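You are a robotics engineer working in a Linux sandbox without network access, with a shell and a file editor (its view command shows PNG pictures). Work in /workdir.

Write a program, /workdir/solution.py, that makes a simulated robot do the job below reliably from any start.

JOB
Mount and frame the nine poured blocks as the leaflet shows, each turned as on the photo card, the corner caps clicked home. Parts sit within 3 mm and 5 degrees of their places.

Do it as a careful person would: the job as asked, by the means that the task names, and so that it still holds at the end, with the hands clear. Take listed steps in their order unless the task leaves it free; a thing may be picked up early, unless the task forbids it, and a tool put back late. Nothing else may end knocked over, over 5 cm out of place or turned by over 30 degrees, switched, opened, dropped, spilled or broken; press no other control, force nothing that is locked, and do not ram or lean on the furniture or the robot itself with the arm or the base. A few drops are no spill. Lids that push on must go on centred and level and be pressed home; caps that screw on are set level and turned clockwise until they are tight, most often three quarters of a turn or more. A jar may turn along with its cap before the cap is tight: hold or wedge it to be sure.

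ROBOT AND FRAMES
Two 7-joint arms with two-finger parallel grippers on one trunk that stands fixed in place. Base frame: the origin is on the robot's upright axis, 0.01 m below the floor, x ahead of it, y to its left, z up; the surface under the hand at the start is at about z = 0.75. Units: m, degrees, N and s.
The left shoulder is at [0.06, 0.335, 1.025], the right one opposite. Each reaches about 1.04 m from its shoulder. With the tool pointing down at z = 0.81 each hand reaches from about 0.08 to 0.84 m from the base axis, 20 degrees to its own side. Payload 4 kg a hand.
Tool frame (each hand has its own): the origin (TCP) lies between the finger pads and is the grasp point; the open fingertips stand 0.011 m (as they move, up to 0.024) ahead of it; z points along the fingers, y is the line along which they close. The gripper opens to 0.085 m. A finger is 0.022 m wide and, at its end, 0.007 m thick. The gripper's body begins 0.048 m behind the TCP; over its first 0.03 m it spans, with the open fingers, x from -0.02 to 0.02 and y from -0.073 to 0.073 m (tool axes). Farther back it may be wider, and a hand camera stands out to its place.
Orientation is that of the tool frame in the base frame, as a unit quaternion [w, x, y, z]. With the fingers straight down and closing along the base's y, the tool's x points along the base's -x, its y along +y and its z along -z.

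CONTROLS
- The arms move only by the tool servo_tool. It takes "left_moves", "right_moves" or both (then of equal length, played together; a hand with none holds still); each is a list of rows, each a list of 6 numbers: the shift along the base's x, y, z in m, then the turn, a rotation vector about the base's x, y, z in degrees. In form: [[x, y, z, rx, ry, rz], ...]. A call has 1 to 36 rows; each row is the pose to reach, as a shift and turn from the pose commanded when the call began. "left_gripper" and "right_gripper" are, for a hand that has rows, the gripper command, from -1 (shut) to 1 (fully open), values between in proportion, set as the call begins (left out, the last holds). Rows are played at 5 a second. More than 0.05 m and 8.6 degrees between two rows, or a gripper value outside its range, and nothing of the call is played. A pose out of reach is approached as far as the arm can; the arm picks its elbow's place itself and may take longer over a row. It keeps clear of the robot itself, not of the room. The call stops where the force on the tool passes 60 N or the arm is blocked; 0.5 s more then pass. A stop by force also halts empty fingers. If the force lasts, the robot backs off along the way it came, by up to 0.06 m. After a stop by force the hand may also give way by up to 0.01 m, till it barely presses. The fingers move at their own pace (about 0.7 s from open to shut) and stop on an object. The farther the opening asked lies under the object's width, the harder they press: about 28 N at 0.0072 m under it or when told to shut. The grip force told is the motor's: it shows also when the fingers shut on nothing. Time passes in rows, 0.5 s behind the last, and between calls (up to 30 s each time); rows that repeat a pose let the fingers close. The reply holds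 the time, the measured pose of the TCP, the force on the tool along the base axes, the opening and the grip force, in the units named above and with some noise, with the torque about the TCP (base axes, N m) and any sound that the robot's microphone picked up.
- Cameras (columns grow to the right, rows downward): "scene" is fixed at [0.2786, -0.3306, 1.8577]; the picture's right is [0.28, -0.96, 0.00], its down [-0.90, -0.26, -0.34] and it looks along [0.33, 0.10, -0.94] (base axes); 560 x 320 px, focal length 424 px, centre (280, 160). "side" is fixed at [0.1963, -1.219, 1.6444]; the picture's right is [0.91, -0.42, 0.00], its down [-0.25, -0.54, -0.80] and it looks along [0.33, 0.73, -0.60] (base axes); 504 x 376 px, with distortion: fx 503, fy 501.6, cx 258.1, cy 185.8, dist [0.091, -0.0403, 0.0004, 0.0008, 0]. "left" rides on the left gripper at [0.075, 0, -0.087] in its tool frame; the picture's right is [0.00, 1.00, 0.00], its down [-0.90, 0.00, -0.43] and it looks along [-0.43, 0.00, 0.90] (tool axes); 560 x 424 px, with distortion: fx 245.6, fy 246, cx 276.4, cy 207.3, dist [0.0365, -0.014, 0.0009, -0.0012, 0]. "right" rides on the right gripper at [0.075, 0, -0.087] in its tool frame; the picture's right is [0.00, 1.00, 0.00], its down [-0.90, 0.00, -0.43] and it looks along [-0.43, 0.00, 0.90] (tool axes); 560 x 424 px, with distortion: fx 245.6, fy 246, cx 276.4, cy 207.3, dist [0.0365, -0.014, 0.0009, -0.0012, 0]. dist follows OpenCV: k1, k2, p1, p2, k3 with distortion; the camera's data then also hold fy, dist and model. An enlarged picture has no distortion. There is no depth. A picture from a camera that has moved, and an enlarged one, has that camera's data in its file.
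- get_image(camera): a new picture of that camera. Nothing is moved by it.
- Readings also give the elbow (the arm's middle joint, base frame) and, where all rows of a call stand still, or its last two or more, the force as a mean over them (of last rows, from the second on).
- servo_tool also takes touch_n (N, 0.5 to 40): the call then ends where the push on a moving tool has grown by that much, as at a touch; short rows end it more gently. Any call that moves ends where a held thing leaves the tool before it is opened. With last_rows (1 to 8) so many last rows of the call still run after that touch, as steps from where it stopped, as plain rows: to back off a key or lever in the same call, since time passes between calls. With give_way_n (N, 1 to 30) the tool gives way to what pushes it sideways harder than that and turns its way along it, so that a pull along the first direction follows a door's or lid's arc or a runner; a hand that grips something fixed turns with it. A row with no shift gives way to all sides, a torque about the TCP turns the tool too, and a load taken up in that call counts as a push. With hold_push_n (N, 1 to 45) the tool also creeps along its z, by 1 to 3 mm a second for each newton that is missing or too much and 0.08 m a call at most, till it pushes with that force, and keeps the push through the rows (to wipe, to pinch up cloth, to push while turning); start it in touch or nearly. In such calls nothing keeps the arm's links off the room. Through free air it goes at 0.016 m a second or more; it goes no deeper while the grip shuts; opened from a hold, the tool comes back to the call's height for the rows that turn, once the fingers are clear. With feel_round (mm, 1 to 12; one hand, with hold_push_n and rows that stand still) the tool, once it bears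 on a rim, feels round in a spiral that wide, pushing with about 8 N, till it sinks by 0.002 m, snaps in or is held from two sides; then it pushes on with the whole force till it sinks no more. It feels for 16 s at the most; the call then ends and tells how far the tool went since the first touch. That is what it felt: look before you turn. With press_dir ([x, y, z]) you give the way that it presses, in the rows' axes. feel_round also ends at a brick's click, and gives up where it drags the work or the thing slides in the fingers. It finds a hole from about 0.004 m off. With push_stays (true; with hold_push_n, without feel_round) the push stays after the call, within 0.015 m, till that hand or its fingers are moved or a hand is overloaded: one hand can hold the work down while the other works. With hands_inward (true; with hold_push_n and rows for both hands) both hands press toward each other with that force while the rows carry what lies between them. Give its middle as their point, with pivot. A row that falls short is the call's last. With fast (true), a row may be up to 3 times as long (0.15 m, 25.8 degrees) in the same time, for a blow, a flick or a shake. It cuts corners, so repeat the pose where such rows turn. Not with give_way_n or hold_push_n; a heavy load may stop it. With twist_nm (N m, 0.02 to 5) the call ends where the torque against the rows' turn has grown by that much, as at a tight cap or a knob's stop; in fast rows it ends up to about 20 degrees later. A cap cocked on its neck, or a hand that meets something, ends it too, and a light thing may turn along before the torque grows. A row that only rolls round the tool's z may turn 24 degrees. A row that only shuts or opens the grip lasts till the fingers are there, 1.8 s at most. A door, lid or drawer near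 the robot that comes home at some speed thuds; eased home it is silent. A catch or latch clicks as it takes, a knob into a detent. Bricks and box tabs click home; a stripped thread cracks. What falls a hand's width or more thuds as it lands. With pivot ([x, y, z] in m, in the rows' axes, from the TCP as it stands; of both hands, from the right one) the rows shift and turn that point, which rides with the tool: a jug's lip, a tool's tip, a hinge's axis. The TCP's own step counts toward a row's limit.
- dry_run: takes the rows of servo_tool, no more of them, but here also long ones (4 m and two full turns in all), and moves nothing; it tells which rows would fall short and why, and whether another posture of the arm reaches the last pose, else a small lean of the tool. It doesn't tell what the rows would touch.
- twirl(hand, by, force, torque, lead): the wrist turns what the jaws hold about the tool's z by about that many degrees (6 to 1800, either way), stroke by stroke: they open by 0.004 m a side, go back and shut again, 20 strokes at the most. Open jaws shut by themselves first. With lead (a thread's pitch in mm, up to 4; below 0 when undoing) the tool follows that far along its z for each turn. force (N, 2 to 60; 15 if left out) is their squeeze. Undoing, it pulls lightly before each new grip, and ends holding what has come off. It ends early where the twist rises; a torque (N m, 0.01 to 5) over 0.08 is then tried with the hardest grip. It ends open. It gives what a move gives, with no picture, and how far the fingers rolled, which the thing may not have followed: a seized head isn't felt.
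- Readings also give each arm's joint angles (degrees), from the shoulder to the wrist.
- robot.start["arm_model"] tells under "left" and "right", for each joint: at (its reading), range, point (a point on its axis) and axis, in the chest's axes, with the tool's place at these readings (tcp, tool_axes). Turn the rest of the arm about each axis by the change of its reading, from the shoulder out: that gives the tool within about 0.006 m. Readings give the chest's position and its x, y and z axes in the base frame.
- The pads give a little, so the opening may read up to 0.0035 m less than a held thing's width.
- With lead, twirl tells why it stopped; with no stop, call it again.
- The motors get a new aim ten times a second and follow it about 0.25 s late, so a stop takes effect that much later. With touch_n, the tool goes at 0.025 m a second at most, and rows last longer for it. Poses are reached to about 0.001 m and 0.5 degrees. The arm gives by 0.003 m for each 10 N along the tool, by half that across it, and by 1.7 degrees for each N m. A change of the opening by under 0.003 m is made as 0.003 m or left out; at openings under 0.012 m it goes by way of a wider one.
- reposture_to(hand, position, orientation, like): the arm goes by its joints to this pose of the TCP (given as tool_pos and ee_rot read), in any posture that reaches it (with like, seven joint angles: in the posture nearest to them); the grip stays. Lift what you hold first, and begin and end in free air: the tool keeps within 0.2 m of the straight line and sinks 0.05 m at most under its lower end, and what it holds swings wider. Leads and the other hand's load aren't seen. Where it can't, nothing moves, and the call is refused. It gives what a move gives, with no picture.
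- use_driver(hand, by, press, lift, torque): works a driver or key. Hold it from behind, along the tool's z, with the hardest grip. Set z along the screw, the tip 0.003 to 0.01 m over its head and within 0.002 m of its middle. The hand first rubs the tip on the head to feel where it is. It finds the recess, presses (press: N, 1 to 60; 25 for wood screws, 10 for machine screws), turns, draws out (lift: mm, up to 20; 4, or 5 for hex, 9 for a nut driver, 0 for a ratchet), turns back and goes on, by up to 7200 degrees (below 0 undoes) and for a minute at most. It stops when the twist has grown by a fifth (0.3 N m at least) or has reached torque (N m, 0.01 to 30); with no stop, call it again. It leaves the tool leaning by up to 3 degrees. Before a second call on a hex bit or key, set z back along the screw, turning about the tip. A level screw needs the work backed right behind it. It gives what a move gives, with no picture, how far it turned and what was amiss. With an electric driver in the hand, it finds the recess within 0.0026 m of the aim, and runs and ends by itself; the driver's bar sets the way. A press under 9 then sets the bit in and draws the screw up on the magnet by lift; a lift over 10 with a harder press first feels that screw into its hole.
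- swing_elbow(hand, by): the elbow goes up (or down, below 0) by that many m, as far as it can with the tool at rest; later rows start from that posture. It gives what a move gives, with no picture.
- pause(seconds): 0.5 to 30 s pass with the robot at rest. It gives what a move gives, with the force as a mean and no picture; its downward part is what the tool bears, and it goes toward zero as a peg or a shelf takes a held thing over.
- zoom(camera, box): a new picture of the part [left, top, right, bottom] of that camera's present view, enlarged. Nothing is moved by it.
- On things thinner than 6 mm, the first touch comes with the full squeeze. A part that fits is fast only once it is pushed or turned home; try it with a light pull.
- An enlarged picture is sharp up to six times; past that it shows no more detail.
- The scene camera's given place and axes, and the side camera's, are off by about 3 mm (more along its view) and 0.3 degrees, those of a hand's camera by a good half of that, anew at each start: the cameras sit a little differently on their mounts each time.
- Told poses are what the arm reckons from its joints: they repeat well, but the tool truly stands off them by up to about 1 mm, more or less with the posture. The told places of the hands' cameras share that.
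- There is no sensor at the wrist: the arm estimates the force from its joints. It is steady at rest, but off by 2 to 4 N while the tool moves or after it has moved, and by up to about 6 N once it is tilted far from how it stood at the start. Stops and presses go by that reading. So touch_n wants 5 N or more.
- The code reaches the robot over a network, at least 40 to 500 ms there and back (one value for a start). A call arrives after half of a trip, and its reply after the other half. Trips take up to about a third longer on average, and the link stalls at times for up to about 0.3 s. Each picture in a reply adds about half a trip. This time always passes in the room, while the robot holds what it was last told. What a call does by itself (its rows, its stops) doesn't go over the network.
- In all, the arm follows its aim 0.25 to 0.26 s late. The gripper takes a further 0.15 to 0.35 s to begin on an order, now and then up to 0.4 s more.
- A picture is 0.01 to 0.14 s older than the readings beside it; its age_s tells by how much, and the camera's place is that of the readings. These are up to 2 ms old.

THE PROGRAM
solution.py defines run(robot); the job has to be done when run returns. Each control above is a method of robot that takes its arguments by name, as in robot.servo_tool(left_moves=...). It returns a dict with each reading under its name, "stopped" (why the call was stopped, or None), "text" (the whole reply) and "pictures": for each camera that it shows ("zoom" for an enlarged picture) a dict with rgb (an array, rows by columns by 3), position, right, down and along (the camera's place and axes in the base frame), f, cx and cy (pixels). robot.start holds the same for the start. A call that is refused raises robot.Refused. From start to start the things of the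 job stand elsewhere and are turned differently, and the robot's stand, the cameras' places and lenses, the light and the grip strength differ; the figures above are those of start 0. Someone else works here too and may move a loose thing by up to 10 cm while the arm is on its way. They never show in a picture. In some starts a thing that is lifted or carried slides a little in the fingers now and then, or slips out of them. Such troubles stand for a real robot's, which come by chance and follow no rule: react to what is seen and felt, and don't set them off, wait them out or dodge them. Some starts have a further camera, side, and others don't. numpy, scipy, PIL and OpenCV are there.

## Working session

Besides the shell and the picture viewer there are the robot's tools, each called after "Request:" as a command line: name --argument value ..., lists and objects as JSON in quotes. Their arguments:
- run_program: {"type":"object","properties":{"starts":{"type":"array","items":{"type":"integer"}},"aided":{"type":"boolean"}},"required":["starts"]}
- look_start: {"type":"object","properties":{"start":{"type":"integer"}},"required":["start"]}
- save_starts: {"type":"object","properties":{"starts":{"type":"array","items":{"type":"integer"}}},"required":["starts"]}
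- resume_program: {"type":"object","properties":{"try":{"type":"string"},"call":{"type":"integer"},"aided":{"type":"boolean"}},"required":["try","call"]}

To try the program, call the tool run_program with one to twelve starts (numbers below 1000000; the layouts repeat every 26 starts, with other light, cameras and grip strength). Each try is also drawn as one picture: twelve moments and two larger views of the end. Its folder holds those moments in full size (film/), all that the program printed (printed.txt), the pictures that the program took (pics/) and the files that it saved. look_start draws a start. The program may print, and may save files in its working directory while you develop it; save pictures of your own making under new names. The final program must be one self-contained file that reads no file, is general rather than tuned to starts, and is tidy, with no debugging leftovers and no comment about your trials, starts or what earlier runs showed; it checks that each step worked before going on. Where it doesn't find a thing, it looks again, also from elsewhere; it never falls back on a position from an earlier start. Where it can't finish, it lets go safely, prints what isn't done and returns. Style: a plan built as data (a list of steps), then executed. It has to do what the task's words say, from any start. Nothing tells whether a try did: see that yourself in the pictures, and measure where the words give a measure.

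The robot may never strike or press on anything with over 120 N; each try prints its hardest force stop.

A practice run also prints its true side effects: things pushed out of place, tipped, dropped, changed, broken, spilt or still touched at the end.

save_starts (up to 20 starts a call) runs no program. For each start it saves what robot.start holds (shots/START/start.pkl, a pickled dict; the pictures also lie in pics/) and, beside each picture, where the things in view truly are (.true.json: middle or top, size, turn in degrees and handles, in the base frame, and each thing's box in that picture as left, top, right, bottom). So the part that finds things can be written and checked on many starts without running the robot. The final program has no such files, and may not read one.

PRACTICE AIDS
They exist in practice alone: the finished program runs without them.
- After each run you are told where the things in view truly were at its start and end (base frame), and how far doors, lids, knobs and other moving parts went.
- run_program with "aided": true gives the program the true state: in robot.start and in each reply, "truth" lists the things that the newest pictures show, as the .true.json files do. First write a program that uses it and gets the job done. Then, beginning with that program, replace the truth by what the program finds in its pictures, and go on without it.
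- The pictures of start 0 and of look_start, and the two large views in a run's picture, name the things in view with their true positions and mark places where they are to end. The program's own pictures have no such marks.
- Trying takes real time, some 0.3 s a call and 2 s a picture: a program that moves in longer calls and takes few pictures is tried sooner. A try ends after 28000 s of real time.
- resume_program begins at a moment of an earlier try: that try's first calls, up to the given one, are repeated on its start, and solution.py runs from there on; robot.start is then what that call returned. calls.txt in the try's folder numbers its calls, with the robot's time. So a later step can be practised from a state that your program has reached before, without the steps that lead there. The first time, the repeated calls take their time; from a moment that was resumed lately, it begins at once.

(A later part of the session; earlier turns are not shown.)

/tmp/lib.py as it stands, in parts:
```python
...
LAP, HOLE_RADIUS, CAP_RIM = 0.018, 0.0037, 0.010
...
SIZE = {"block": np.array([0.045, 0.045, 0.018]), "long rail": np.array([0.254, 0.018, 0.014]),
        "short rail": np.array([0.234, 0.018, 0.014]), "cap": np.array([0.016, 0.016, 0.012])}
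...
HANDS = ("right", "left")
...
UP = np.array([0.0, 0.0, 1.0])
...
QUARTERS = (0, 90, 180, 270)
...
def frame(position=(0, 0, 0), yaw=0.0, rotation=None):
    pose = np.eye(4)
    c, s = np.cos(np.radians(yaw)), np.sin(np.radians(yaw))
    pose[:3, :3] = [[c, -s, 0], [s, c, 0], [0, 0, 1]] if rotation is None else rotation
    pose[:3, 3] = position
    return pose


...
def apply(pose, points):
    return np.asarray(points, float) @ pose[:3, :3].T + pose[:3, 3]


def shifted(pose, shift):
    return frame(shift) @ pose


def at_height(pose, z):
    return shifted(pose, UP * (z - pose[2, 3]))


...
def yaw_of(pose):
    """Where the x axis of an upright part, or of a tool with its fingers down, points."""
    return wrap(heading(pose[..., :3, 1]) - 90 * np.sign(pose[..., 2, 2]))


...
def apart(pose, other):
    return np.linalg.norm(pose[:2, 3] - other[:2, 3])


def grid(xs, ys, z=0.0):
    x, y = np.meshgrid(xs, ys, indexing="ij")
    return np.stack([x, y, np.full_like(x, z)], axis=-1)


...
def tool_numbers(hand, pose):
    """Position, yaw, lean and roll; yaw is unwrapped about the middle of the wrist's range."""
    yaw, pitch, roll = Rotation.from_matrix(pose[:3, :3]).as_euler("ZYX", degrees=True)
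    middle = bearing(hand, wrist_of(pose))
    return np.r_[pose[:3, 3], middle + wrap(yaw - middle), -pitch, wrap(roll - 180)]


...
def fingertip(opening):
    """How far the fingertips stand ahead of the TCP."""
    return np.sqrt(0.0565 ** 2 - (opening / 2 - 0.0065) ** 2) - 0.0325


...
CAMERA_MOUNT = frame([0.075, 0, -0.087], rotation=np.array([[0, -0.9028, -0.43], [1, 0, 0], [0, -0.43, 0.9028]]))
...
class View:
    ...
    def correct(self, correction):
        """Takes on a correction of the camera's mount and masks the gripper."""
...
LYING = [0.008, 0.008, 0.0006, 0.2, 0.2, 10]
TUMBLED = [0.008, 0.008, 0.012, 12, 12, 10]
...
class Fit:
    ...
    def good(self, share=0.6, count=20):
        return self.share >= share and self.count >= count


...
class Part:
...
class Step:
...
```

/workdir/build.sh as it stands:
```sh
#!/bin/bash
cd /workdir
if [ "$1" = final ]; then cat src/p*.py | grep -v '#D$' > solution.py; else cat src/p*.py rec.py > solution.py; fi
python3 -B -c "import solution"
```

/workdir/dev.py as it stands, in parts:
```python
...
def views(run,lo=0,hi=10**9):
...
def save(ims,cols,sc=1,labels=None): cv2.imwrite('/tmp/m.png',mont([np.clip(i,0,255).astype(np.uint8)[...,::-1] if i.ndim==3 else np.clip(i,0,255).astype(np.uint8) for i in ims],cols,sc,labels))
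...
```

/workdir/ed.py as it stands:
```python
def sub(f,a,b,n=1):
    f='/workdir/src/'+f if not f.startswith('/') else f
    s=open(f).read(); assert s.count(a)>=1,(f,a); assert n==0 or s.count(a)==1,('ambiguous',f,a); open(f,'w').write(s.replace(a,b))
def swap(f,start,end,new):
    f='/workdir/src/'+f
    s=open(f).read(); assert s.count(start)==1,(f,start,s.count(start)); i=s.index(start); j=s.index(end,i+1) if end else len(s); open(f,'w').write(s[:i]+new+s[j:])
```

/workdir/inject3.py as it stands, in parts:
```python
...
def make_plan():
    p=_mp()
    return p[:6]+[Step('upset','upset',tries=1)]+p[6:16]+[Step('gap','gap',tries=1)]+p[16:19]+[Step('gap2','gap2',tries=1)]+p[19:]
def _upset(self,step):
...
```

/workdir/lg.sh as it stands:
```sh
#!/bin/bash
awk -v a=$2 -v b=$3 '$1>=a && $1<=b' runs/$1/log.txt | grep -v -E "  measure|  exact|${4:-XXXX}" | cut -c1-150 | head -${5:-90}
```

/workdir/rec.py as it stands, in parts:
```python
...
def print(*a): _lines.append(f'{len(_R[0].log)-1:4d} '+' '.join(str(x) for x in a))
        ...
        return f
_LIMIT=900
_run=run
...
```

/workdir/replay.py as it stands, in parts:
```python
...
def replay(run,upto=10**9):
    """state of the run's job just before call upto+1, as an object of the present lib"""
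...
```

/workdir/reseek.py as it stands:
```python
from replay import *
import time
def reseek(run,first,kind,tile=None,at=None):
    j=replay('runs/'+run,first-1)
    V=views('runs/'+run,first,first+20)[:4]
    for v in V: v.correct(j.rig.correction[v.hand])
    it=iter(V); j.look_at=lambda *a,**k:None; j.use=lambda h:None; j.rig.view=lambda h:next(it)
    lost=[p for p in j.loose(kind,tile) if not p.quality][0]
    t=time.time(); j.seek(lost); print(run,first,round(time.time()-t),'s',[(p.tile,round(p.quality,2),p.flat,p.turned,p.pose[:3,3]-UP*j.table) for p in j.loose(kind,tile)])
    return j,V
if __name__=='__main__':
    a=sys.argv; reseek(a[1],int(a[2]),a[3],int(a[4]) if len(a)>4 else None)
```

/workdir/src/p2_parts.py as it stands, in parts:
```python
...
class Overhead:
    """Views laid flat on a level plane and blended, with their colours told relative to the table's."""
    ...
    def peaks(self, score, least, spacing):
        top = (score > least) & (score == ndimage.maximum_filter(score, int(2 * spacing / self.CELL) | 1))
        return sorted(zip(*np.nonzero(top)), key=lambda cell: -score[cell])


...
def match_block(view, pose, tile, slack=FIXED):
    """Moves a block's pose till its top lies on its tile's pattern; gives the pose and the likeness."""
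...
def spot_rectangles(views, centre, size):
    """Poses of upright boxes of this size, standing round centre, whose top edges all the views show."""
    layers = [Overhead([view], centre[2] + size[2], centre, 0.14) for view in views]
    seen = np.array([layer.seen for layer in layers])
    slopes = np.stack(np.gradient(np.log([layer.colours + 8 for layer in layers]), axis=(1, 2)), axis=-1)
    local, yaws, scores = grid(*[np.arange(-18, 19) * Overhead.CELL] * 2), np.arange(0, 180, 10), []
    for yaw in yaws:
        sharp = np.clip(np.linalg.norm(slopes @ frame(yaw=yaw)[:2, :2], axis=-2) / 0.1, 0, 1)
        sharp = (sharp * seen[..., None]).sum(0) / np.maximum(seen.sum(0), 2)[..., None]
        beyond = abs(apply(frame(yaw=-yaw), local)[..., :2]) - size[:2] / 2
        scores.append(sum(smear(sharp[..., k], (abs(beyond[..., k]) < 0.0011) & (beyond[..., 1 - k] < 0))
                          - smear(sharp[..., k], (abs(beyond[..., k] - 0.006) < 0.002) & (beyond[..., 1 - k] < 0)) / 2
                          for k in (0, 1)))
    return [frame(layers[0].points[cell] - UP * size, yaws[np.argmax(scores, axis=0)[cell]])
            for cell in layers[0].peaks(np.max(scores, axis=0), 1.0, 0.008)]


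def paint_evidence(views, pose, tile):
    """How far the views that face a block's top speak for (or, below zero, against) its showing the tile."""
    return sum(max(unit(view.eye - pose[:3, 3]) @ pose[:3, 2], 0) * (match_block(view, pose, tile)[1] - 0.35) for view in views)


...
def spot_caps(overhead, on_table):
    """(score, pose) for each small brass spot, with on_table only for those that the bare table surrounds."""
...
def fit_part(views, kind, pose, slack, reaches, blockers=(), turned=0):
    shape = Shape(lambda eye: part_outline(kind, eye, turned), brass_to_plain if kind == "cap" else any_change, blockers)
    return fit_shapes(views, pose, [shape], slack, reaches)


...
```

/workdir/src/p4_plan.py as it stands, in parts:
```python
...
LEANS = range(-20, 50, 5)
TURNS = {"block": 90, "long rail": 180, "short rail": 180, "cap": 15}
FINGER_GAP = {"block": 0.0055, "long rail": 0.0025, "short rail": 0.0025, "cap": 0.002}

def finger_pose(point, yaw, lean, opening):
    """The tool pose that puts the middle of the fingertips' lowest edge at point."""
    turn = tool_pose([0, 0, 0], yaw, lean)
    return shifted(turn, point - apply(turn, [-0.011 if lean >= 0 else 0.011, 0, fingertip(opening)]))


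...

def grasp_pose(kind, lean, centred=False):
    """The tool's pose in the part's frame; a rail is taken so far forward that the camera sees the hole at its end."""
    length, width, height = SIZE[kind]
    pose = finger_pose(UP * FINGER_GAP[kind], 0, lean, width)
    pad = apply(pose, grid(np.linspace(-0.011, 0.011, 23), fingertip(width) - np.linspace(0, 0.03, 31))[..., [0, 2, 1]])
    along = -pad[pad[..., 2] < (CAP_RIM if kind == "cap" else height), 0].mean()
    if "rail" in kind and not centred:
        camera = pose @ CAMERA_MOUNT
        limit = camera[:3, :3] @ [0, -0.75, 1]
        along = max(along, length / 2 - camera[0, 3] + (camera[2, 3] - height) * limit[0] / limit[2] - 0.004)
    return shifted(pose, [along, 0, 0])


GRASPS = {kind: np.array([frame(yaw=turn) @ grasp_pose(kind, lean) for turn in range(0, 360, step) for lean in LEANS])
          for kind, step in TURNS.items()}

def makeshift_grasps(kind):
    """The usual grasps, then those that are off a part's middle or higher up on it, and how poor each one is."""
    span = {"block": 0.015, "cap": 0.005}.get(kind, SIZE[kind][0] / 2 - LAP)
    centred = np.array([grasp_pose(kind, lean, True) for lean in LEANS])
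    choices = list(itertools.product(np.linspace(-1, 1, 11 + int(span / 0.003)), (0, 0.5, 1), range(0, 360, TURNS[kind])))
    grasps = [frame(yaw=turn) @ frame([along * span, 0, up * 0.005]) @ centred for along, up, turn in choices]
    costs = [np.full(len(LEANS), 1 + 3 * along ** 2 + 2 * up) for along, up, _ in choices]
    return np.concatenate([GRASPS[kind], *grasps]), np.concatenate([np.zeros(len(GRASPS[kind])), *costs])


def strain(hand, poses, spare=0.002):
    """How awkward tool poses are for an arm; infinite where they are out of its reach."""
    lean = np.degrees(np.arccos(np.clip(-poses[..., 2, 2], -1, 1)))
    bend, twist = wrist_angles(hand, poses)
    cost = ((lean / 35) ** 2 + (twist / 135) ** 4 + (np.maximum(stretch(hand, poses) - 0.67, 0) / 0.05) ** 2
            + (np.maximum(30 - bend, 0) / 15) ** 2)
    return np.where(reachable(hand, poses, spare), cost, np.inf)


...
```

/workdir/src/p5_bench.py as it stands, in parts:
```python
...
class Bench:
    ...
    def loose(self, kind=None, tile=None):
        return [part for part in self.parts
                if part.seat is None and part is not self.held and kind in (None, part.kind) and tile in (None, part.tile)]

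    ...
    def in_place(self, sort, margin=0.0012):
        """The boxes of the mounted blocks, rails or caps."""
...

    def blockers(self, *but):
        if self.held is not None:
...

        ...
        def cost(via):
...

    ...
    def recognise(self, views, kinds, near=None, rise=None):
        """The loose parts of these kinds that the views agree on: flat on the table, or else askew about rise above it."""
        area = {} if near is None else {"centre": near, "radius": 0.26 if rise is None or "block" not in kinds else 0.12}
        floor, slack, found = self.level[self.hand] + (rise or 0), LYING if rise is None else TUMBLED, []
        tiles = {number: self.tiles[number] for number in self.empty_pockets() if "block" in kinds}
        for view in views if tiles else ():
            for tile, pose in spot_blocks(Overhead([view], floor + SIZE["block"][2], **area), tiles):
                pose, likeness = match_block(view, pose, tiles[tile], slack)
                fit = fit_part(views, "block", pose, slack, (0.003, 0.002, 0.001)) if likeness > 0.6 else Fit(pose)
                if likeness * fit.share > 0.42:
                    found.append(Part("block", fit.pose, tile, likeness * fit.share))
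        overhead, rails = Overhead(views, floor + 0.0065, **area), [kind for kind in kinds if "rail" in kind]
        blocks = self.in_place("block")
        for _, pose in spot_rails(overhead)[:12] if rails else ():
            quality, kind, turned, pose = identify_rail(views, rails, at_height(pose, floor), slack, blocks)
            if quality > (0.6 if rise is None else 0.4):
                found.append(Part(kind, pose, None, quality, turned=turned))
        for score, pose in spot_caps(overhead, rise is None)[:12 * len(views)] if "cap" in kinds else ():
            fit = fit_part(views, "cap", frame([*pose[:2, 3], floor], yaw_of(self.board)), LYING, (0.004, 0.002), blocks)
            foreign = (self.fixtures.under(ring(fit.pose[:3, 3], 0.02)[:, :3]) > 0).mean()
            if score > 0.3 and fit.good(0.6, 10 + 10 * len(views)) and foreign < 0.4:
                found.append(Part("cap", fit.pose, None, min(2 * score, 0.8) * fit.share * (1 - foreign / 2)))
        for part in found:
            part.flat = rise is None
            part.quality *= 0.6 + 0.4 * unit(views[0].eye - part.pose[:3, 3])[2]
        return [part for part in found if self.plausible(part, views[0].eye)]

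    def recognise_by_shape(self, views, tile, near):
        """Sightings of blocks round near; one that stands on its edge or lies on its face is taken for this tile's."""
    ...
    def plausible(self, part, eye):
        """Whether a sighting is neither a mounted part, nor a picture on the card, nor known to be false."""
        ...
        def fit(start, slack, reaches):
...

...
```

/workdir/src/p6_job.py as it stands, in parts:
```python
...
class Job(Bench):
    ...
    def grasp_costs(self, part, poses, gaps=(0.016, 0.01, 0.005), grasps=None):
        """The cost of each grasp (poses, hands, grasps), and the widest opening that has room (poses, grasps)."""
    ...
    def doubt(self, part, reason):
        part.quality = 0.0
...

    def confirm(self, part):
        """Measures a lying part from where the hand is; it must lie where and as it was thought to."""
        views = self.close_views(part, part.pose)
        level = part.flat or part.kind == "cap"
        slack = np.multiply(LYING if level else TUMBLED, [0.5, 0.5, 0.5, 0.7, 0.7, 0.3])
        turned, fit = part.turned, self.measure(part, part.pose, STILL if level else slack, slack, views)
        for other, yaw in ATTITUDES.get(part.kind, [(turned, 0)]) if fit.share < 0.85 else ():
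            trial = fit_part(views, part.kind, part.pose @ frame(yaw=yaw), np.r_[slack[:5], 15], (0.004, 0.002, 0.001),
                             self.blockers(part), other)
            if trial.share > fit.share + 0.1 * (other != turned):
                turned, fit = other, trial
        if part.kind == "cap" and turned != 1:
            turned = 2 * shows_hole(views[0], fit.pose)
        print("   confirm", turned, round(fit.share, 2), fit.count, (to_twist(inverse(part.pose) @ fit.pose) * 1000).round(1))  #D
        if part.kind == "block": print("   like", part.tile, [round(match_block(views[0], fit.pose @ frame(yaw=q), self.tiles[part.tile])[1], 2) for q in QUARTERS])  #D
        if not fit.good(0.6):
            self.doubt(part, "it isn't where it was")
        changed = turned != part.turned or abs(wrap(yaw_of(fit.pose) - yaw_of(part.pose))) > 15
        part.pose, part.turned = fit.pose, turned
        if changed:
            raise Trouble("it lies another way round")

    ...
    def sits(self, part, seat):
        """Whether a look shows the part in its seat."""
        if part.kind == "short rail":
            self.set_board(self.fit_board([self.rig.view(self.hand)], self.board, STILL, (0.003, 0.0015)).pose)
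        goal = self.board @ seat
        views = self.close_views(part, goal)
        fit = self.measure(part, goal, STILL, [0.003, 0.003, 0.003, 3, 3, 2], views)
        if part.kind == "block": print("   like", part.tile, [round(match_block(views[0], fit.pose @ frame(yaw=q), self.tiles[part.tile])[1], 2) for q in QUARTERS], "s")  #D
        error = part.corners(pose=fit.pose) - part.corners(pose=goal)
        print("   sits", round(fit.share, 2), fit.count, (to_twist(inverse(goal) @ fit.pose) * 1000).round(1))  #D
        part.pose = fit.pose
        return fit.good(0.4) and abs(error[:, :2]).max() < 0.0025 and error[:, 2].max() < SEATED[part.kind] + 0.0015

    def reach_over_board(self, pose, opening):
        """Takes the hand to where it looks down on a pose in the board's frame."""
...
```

```bash
cd /workdir; ./lg.sh 026_start161 349 385 'align|held|down' 20;  ./lg.sh 026_start161 480 488; echo;  ./lg.sh 026_start163 100 175; echo; ./lg.sh 026_start164 347 385 'align|held|down' 20; ./lg.sh 026_start164 570 668; grep -h like runs/026*/log.txt | awk '{$1="";$2="";print}' | sort | awk '{printf "%s;", $0} END {print ""}' | tr -d ' '
```

```text
 349 UPSET: dropped long rail
 349 right rail 820.7
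 357    askew [(0.75, 0, [0.58, -0.014, 0.026], 45)]
 357   route inf right [  0.612  -0.036   0.786  10.861 -13.824  46.659] 0.0 seat
 365    askew [(0.8, 0, [0.58, -0.014, 0.026], 45)]
 365   route inf right [  0.612  -0.036   0.786  10.853 -13.833  46.553] 0.0 seat
 365    aside 2.0603851374479185 4.047258979206049 0.027999999999999997 [0.09004348 0.         0.02894466]
 371    confirm 0 0.85 97 [ -1.1  -0.4  -3.1 -73.6   3.4   0.7]
 374    grip 0.0181 21.9 [-0.1  0.1 -0.2  2.  -0.7 -1.4]
 382   route 1.2 left [ 0.549 -0.15   0.767 -0.2    5.     0.   ] 0.034 seat
 484    sits 0.84 100 [-0.2 -0.3  0.3 -0.1  1.6 -0.7]
 484 gap2 1095.8
 484   route 0.1 right [ 0.339  0.085  0.766 55.466  0.001  0.001] 0.032 seat
 487       hole 0.025 0.057
 487    confirm 0 0.0 0 [0. 0. 0. 0. 0. 0.]
 487 gap2: it isn't where it was
 488 Not done: gap2; top left cap; top right cap; bottom left cap; bottom right cap

 102    askew [(0.45, 1, [0.375, 0.051, -0.0], 0)]
 102 UPSET:  0 1
 102    turn 1 right -20 134 [  0.379   0.046   0.761 135.     40.      0.   ]
 104    confirm 1 0.97 138 [ 0.4  0.6 -0.4  2.6 -2.7 -4.9]
 104    like 0 [0.05, 0.09, -0.02, 0.05]
 107    grip 0.0449 27.4 [-0.4  0.4  0.4  3.6  1.   3.4]
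 112 top left block 376.4
 121    askew []
 148    askew []
 175    askew []
 175 GAVE UP: here

 347 UPSET: dropped long rail
 347 right rail 863.3
 355    askew [(0.81, 0, [0.638, -0.072, 0.026], 45)]
 355   route inf right [  0.672  -0.052   0.788 -15.166 -13.873 -47.153] 0.0 seat
 363    askew [(0.85, 0, [0.638, -0.072, 0.026], 45)]
 363   route inf right [  0.672  -0.052   0.787 -15.054 -13.934 -46.739] 0.0 seat
 363    aside 2.0466406262521546 4.047258979206049 0.027999999999999997 [-0.09263428  0.          0.03049102]
 367    confirm 0 0.89 90 [  0.1  -0.1   3.7  10.2 -29.8   1.5]
 370    grip 0.0179 26.9 [ 0.1 -0.3  0.4 -1.9 -2.  -3.1]
 378   route 1.0 right [ 0.476  0.079  0.767 89.747 -0.     0.   ] 0.034 seat
 381    confirm 0 0.81 116 [ 0.4  0.4 -0.2  0.1  4.6  1.7]
 384    grip 0.0179 32.4 [-0.1 -0.3  0.3 -4.1 -3.2 -0.1]
 570    !! {'heard': 'snap'}
 570       press [-0.3 -0.   0.4] [-1.6 -1.9 17.9]
 571 bottom right cap 1355.5
 571   route inf right [  0.562  -0.151   0.785   1.989 -19.988   0.   ] 0.0 seat
 579    askew [(0.65, 0, [0.558, -0.152, 0.017], 0)]
 579   route inf right [  0.562  -0.153   0.786  -4.09  -19.992  -0.004] 0.0 seat
 579    aside 0.8829386130445851 3.6198347107438016 0.026000000000000002 [-0.00699073  0.          0.03338214]
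 582       hole 0.3 0.684
 582    confirm 0 1.0 40 [1.  1.1 0.1 0.3 0.  0.2]
 585 bottom right cap: the fingers didn't close on it
 587 bottom right cap 1397.3
 595    askew [(0.5, 0, [0.559, -0.152, 0.016], 0)]
 595   route inf right [  0.564  -0.152   0.785   0.366 -19.984   0.   ] 0.0 seat
 603    askew [(0.54, 0, [0.56, -0.152, 0.016], 0)]
 603   route inf right [  0.564  -0.152   0.785  -1.05  -19.982   0.012] 0.0 seat
 603    aside 1.5940818952027223 3.024793388429752 0.032 [-0.00517255  0.          0.03338214]
 605       hole 0.284 0.658
 605    confirm 0 1.0 36 [ 0.3  0.5  0.1 -0.  -0.   0.1]
 608 bottom right cap: the fingers didn't close on it
 610 bottom right cap 1455.8
 618    askew []
 643    askew []
 668    askew []
 668 GAVE UP: here
0[-0.02,0.1,0.03,-0.06];0[0.05,0.09,-0.02,0.05];0[0.09,-0.02,0.06,0.1];0[0.22,-0.0,-0.31,-0.02];0[0.72,-0.12,-0.02,-0.06]s;0[0.86,-0.0,-0.07,-0.03];0[0.92,-0.01,-0.08,-0.02]s;0[0.92,-0.03,-0.09,-0.03];0[0.96,-0.02,-0.09,-0.03];0[0.96,-0.02,-0.11,-0.03];0[0.97,-0.01,-0.09,-0.02];0[0.98,-0.02,-0.13,-0.04]s;1[0.87,-0.05,-0.17,-0.07]s;1[0.95,-0.07,-0.14,-0.04];1[0.97,-0.03,-0.18,-0.01]s;1[0.97,-0.04,-0.15,-0.05];1[0.97,-0.05,-0.14,-0.06]s;1[0.97,0.0,-0.16,-0.05];1[0.98,-0.03,-0.15,-0.04];2[0.81,-0.05,-0.14,-0.07]s;2[0.83,-0.01,-0.08,-0.03];2[0.86,-0.05,-0.14,-0.04]s;2[0.9,-0.01,-0.07,-0.04]s;2[0.91,-0.04,-0.08,-0.04];2[0.94,-0.03,-0.09,-0.05];3[0.95,-0.0,-0.18,-0.0];3[0.96,-0.01,-0.17,-0.02];3[0.96,-0.01,-0.17,-0.03];3[0.97,-0.01,-0.16,-0.02]s;3[0.97,-0.01,-0.18,-0.02]s;3[0.97,0.01,-0.16,-0.02]s;4[-0.03,-0.15,0.03,0.07];4[-0.16,0.27,0.02,-0.02];4[0.01,0.02,-0.03,-0.1];4[0.74,-0.08,-0.03,-0.11]s;4[0.88,-0.1,0.14,-0.17];4[0.9,-0.11,0.17,-0.14];4[0.93,-0.11,0.15,-0.12];4[0.93,-0.13,0.16,-0.16]s;4[0.94,-0.11,0.16,-0.14];4[0.94,-0.15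,0.17,-0.12]s;5[0.79,0.09,0.07,0.14];5[0.83,0.09,0.03,0.07];5[0.86,0.08,0.02,0.09]s;5[0.87,0.09,0.03,0.08];5[0.88,0.08,0.03,0.05]s;5[0.9,0.07,-0.0,0.06]s;6[0.84,0.03,0.08,0.02]s;6[0.92,0.03,0.01,0.01];6[0.93,0.02,0.02,0.0];6[0.93,0.02,0.04,0.02]s;6[0.94,0.03,0.01,0.02]s;6[0.95,0.02,0.02,0.01];7[0.65,-0.04,-0.23,-0.11];7[0.8,0.04,-0.1,-0.04];7[0.95,0.01,-0.14,0.02]s;7[0.96,-0.02,-0.13,0.0];7[0.96,0.0,-0.12,0.01];7[0.97,-0.01,-0.13,0.0]s;7[0.97,-0.03,-0.13,0.01]s;8[-0.01,0.03,-0.05,0.06];8[-0.02,0.02,0.03,0.09];8[0.1,0.04,0.11,0.01];8[0.64,0.06,0.13,0.1]s;8[0.77,0.05,0.15,0.03];8[0.8,0.06,0.16,0.01];8[0.8,0.06,0.17,0.05];8[0.85,0.04,0.17,0.02]s;8[0.86,0.03,0.16,0.02];8[0.88,0.02,0.15,0.02]s;
```

```bash
cd /workdir; cat > t22.py <<'E'
from reseek import *
j=replay('runs/026_start163',113)
V=views('runs/026_start163',112,121)
print([v.call for v in V])
for v in V: v.correct(j.rig.correction[v.hand])
lost=[p for p in j.loose('block',0)][0]; print(lost.pose, lost.quality)
near=np.array([*lost.pose[:2,3],j.table])
for pose in spot_rectangles(V,near,SIZE['block'])[:5]:
    f=fit_part(V,'block',pose,TUMBLED,(.004,.002,.001),j.blockers(),2); print(pose[:3,3],f.share,f.count,f.pose[:3,3],j.plausible(Part('block',f.pose,0,1,False,2),V[0].eye))
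print([(p.tile,p.turned,p.quality) for p in j.recognise_by_shape(V,0,near)])
W=views('runs/026_start161',487,487)
save([v.rgb for v in V+W],3,.8)
E
python3 t22.py
```

```text
[115, 117, 119, 121]
[[-0.3547 -0.7088  0.6097  0.3622]
 [ 0.3514 -0.7054 -0.6156  0.0627]
 [ 0.8664 -0.0041  0.4993  0.7387]
 [ 0.      0.      0.      1.    ]] 0.0
[]
```

View /tmp/m.png

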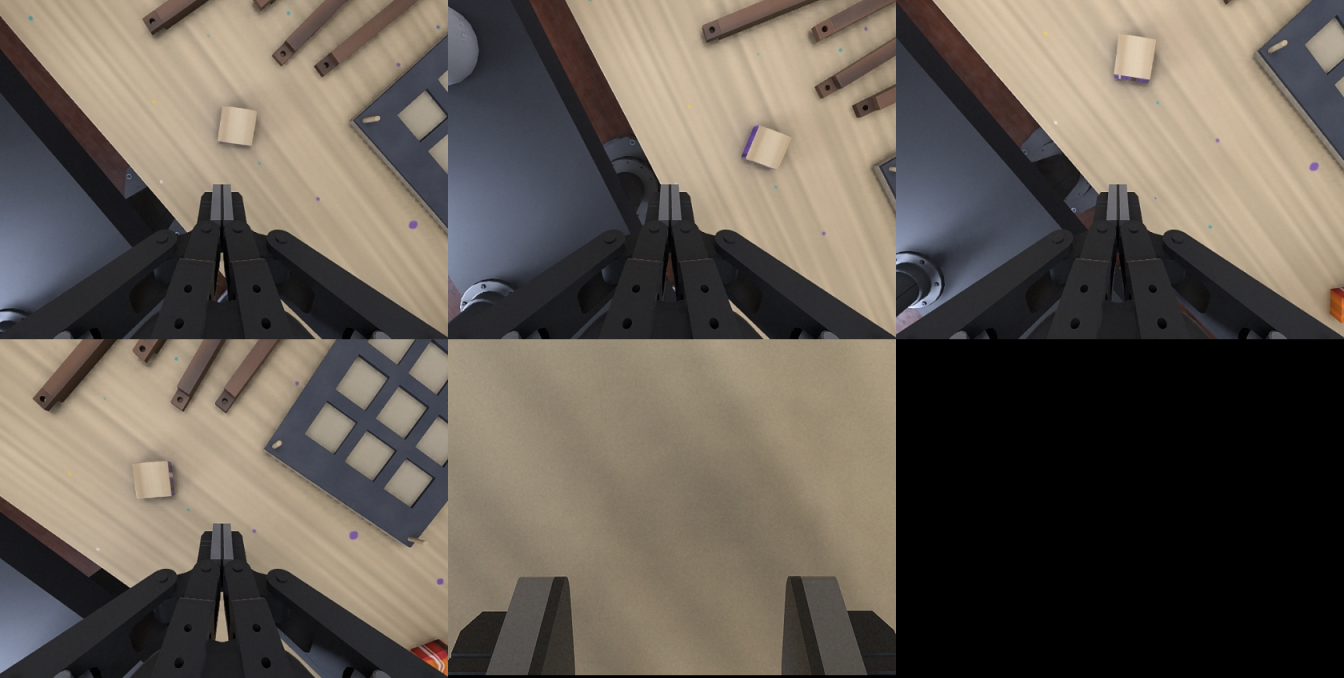

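```bash
cd /workdir; python3 - <<'E'
from ed import *
sub('p2_parts.py','axis=-2) / 0.1, 0, 1)','axis=-2) / 0.07, 0, 1)')
sub('p2_parts.py','peaks(np.max(scores, axis=0), 1.0, 0.008)','peaks(np.max(scores, axis=0), 0.5, 0.008)')
swap('p4_plan.py','def grasp_pose(','GRASPS = {','''def pad_points(width):
    return grid(np.linspace(-0.011, 0.011, 23), fingertip(width) - np.linspace(0, 0.03, 31))[..., [0, 2, 1]].reshape(-1, 3)


def grasp_pose(kind, lean, centred=False):
    """The tool's pose in the part's frame; a rail is taken so far forward that the camera sees the hole at its end."""
    length, width, height = SIZE[kind]
    pose = finger_pose(UP * FINGER_GAP[kind], 0, lean, width)
    pad = apply(pose, pad_points(width))
    along = -pad[pad[:, 2] < FLANK[kind][1], 0].mean()
    if "rail" in kind and not centred:
        camera = pose @ CAMERA_MOUNT
        limit = camera[:3, :3] @ [0, -0.75, 1]
        along = max(along, length / 2 - camera[0, 3] + (camera[2, 3] - height) * limit[0] / limit[2] - 0.004)
    return shifted(pose, [along, 0, 0])


''')
sub('p4_plan.py','''

def finger_pose(''','''FLANK = {"block": (0.0225, 0.018), "long rail": (0.109, 0.014), "short rail": (0.099, 0.014),
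         "cap": (0.0006, CAP_RIM)}      # half the length and the height of what the pads can grip


def finger_pose(''')
swap('p4_plan.py','def makeshift_grasps(','def strain(','''def makeshift_grasps(kind):
    """The usual grasps, then those that are off a part's middle or higher up on it, and how poor each one is."""
    (half, height), grasps, costs = FLANK[kind], list(GRASPS[kind]), [0.0] * len(GRASPS[kind])
    span, turns = max(half, 0.008), [frame(yaw=turn) for turn in range(0, 360, TURNS[kind])]
    for pose in (grasp_pose(kind, lean, True) for lean in LEANS):
        for along, up in itertools.product(np.linspace(-span, span, 9 + 2 * int(span / 0.006)), (0, 0.0025, 0.005)):
            x, _, z = apply(shifted(pose, [along, 0, up]), pad_points(SIZE[kind][1])).T
            depth = height - z[abs(x) < half].min(initial=height)
            if depth > 0.0025:
                grasps += [turn @ shifted(pose, [along, 0, up]) for turn in turns]
                costs += [1 + 3 * (along / max(span, 0.02)) ** 2 + (0.01 / depth) ** 2] * len(turns)
    return np.array(grasps), np.array(costs)


''')
sub('p5_bench.py','''                found.append(Part("cap", fit.pose, None, min(2 * score, 0.8) * fit.share * (1 - foreign / 2)))''',
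'''                quality = min(2 * score, 0.8) * fit.share * (1 - foreign / 2)
                found.append(Part("cap", at_height(fit.pose, floor), None, quality))''')
sub('p2_parts.py','''def paint_evidence(''','''def shows_other_tile(view, pose, tiles, number):
    """Whether a block's top plainly shows another tile than this one, or this one turned another way."""
    likeness = [[match_block(view, pose @ frame(yaw=yaw), tile)[1] for yaw in QUARTERS] for tile in tiles]
    return np.max(likeness) > max(likeness[number][0] + 0.2, 0.5)


def paint_evidence(''')
swap('p6_job.py','''        if part.kind == "block": print("   like", part.tile, [round(match_block(views[0], fit.pose @ frame(yaw=q), self.tiles[part.tile])[1], 2) for q in QUARTERS])  #D''','            self.doubt(','''        if not fit.good(0.6) or (part.kind == "block" and shows_other_tile(views[0], fit.pose, self.tiles, part.tile)):
''')
swap('p6_job.py','''        if part.kind == "block": print("   like"''','        error = ','')
sub('p6_job.py','''        part.pose = fit.pose
        return fit.good(0.4)''','''        part.pose = fit.pose
        if part.kind == "block" and shows_other_tile(views[0], fit.pose, self.tiles, part.tile):
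            return False
        return fit.good(0.4)''')
sub('/workdir/inject3.py',"Step('gap','gap',tries=1)","Step('gap','gap',tries=5)")
sub('/workdir/inject3.py',"Step('gap2','gap2',tries=1)","Step('gap2','gap2',tries=5)")
E
python3 t22.py;  python3 t20.py | grep -v set; cat > t23.py <<'E'
from reseek import *
j,V=reseek('026_start164',612,'cap')
c=np.array([.56,-.153,0])
oh=Overhead(V,j.table+.015+.0065,c,.26)
for s,p in spot_caps(oh,False):
    g=fit_part(V,'cap',at_height(p,j.table+.015),LYING,(.004,.002),j.in_place('block'))
    if apart(p,frame(c))<.02: print(s,p[:3,3],g.share,g.count,j.plausible(Part('cap',g.pose,flat=False),V[0].eye))
print([(k,f,p[:2,3]) for k,f,p in j.phantoms])
cap=Part('cap',frame([.56,-.1525,j.table+.015],yaw_of(j.board)),flat=False)
t=time.time(); G,P=makeshift_grasps('cap'); print(len(G),time.time()-t)
j.parts=[p for p in j.parts if p.seat is not None]
for x,y in ((-.093,-.05),(-.097,0),(-.1,.05),(.097,0),(.097,.09),(.031,0),(.031,.031),(0,.031)):
    cap.pose=j.board@frame([x,y,.015])
    (cost,),(o,)=j.grasp_costs(cap,[cap.pose],grasps=G)
    h,k=np.unravel_index((cost+P).argmin(),cost.shape); print(x,y,cost[h,k],P[k],o[k],tool_numbers(HANDS[h],cap.pose@G[k]),time.time()-t)
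E
python3 t23.py
```

```text
[115, 117, 119, 121]
[[-0.3547 -0.7088  0.6097  0.3622]
 [ 0.3514 -0.7054 -0.6156  0.0627]
 [ 0.8664 -0.0041  0.4993  0.7387]
 [ 0.      0.      0.      1.    ]] 0.0
[0.3842 0.0407 0.7316] 0.579225352112676 329 [0.3844 0.0421 0.73  ] True
[0.4142 0.1747 0.7316] 0.12166172106824925 41 [0.4155 0.1728 0.7289] True
[0.3822 0.1747 0.7316] 0.20977011494252873 73 [0.3797 0.174  0.732 ] True
[0.4742 0.1567 0.7316] 0.23934426229508196 73 [0.477  0.1587 0.7273] True
[ 0.4762 -0.0553  0.7316] 0.3362676056338028 191 [ 0.4774 -0.0591  0.7284] True
[]
0.0 0.41 1 [ 0.6809 -0.0297  0.0001] -108 1
0.008 0.41 1 [ 0.6809 -0.0297  0.0001] -108 1
14.7877779006958
0.0 0.39 1 [ 0.6811 -0.0294  0.0007] -108 0
0.008 0.39 1 [ 0.6811 -0.0294  0.0007] -108 0
15.245551586151123
0.0 0.38 1 [ 0.681  -0.0293  0.0005] -107 0
0.008 0.38 1 [ 0.681  -0.0293  0.0005] -107 0
14.823244571685791
0.0 0.41 1 [ 0.6812 -0.0303 -0.0001] -108 0
0.008 0.42 1 [ 0.6812 -0.0303 -0.0001] -108 0
0.016 0.3 1 [ 0.6807 -0.0275  0.0043] -107 3
14.016347169876099
0.0 0.43 1 [ 0.6807 -0.0296  0.0006] -108 0
0.008 0.43 1 [ 0.6807 -0.0296  0.0007] -108 0
14.282999277114868
   askew []
026_start164 612 11 s []
0.31335104 [ 0.56   -0.151   0.7564] 0.9205298013245033 139 False
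[('cap', False, array([ 0.5587, -0.1512])), ('cap', False, array([ 0.5598, -0.1515]))]
7008 0.08611822128295898
-0.093 -0.05 2.3176587329995817 12.18791111111108 0.032 [  0.5551  -0.1464   0.7892 -15.7321  30.       0.    ] 0.5083003044128418
-0.097 0 2.295940633933079 12.130311111111078 0.032 [ 0.5469 -0.0969  0.7867 -0.7321 30.      0.    ] 0.8690023422241211
-0.1 0.05 2.7395404976943754 12.18791111111108 0.021 [ 0.5494 -0.0476  0.7892 14.2679 30.      0.    ] 1.2276792526245117
0.097 0 2.050965689778156 4.090929781174532 0.032 [ 0.7398 -0.0994  0.7839 -0.7321 35.      0.    ] 1.5982534885406494
0.097 0.09 inf 0.0 0.0 [  0.7536  -0.0096   0.7842  -0.7321 -20.       0.    ] 1.9527783393859863
0.031 0 inf 0.0 0.0 [  0.6864  -0.0987   0.7842  -0.7321 -20.       0.    ] 2.3115484714508057
0.031 0.031 inf 0.0 0.0 [  0.6868  -0.0677   0.7842  -0.7321 -20.       0.    ] 2.6727135181427
0 0.031 inf 0.0 0.0 [  0.6558  -0.0673   0.7842  -0.7321 -20.       0.    ] 3.0443363189697266
```

```bash
cd /workdir; cat >> t22.py <<'E'
f=fit_part(V,'block',frame([.376,.048,j.table],-135),TUMBLED,(.004,.002,.001),j.blockers(),2); print(f.share,f.pose[:3,3])
for r in ((.008,.004,.002,.001),(.012,.006,.003,.001)):
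  f=fit_part(V,'block',spot_rectangles(V,near,SIZE['block'])[0],TUMBLED,r,j.blockers(),2); print(f.share,f.pose[:3,3])
E
sed -i 's/peaks(np.max(scores, axis=0), 0.5, 0.008)/peaks(np.max(scores, axis=0), 0.5, 0.004)/' src/p2_parts.py; python3 t22.py | tail -9
```

```text
[0.3842 0.0407 0.7316] 0.579225352112676 329 [0.3844 0.0421 0.73  ] True
[0.3762 0.0487 0.7316] 0.9926739926739927 542 [0.377  0.0489 0.7305] True
[0.4142 0.1747 0.7316] 0.12166172106824925 41 [0.4155 0.1728 0.7289] True
[0.3822 0.1747 0.7316] 0.20977011494252873 73 [0.3797 0.174  0.732 ] True
[0.4742 0.1567 0.7316] 0.23934426229508196 73 [0.477  0.1587 0.7273] True
[(0, 2, 0.47611234346936354)]
0.9926739926739927 [0.377  0.0489 0.7305]
0.6410256410256411 [0.3814 0.045  0.7303]
0.9926739926739927 [0.377  0.0489 0.7305]
```

```bash
cd /workdir; sed -i 's/_LIMIT=900/_LIMIT=1200/' rec.py; ./build.sh; cp -r src /tmp/src_027
```

```text
(no output)
```

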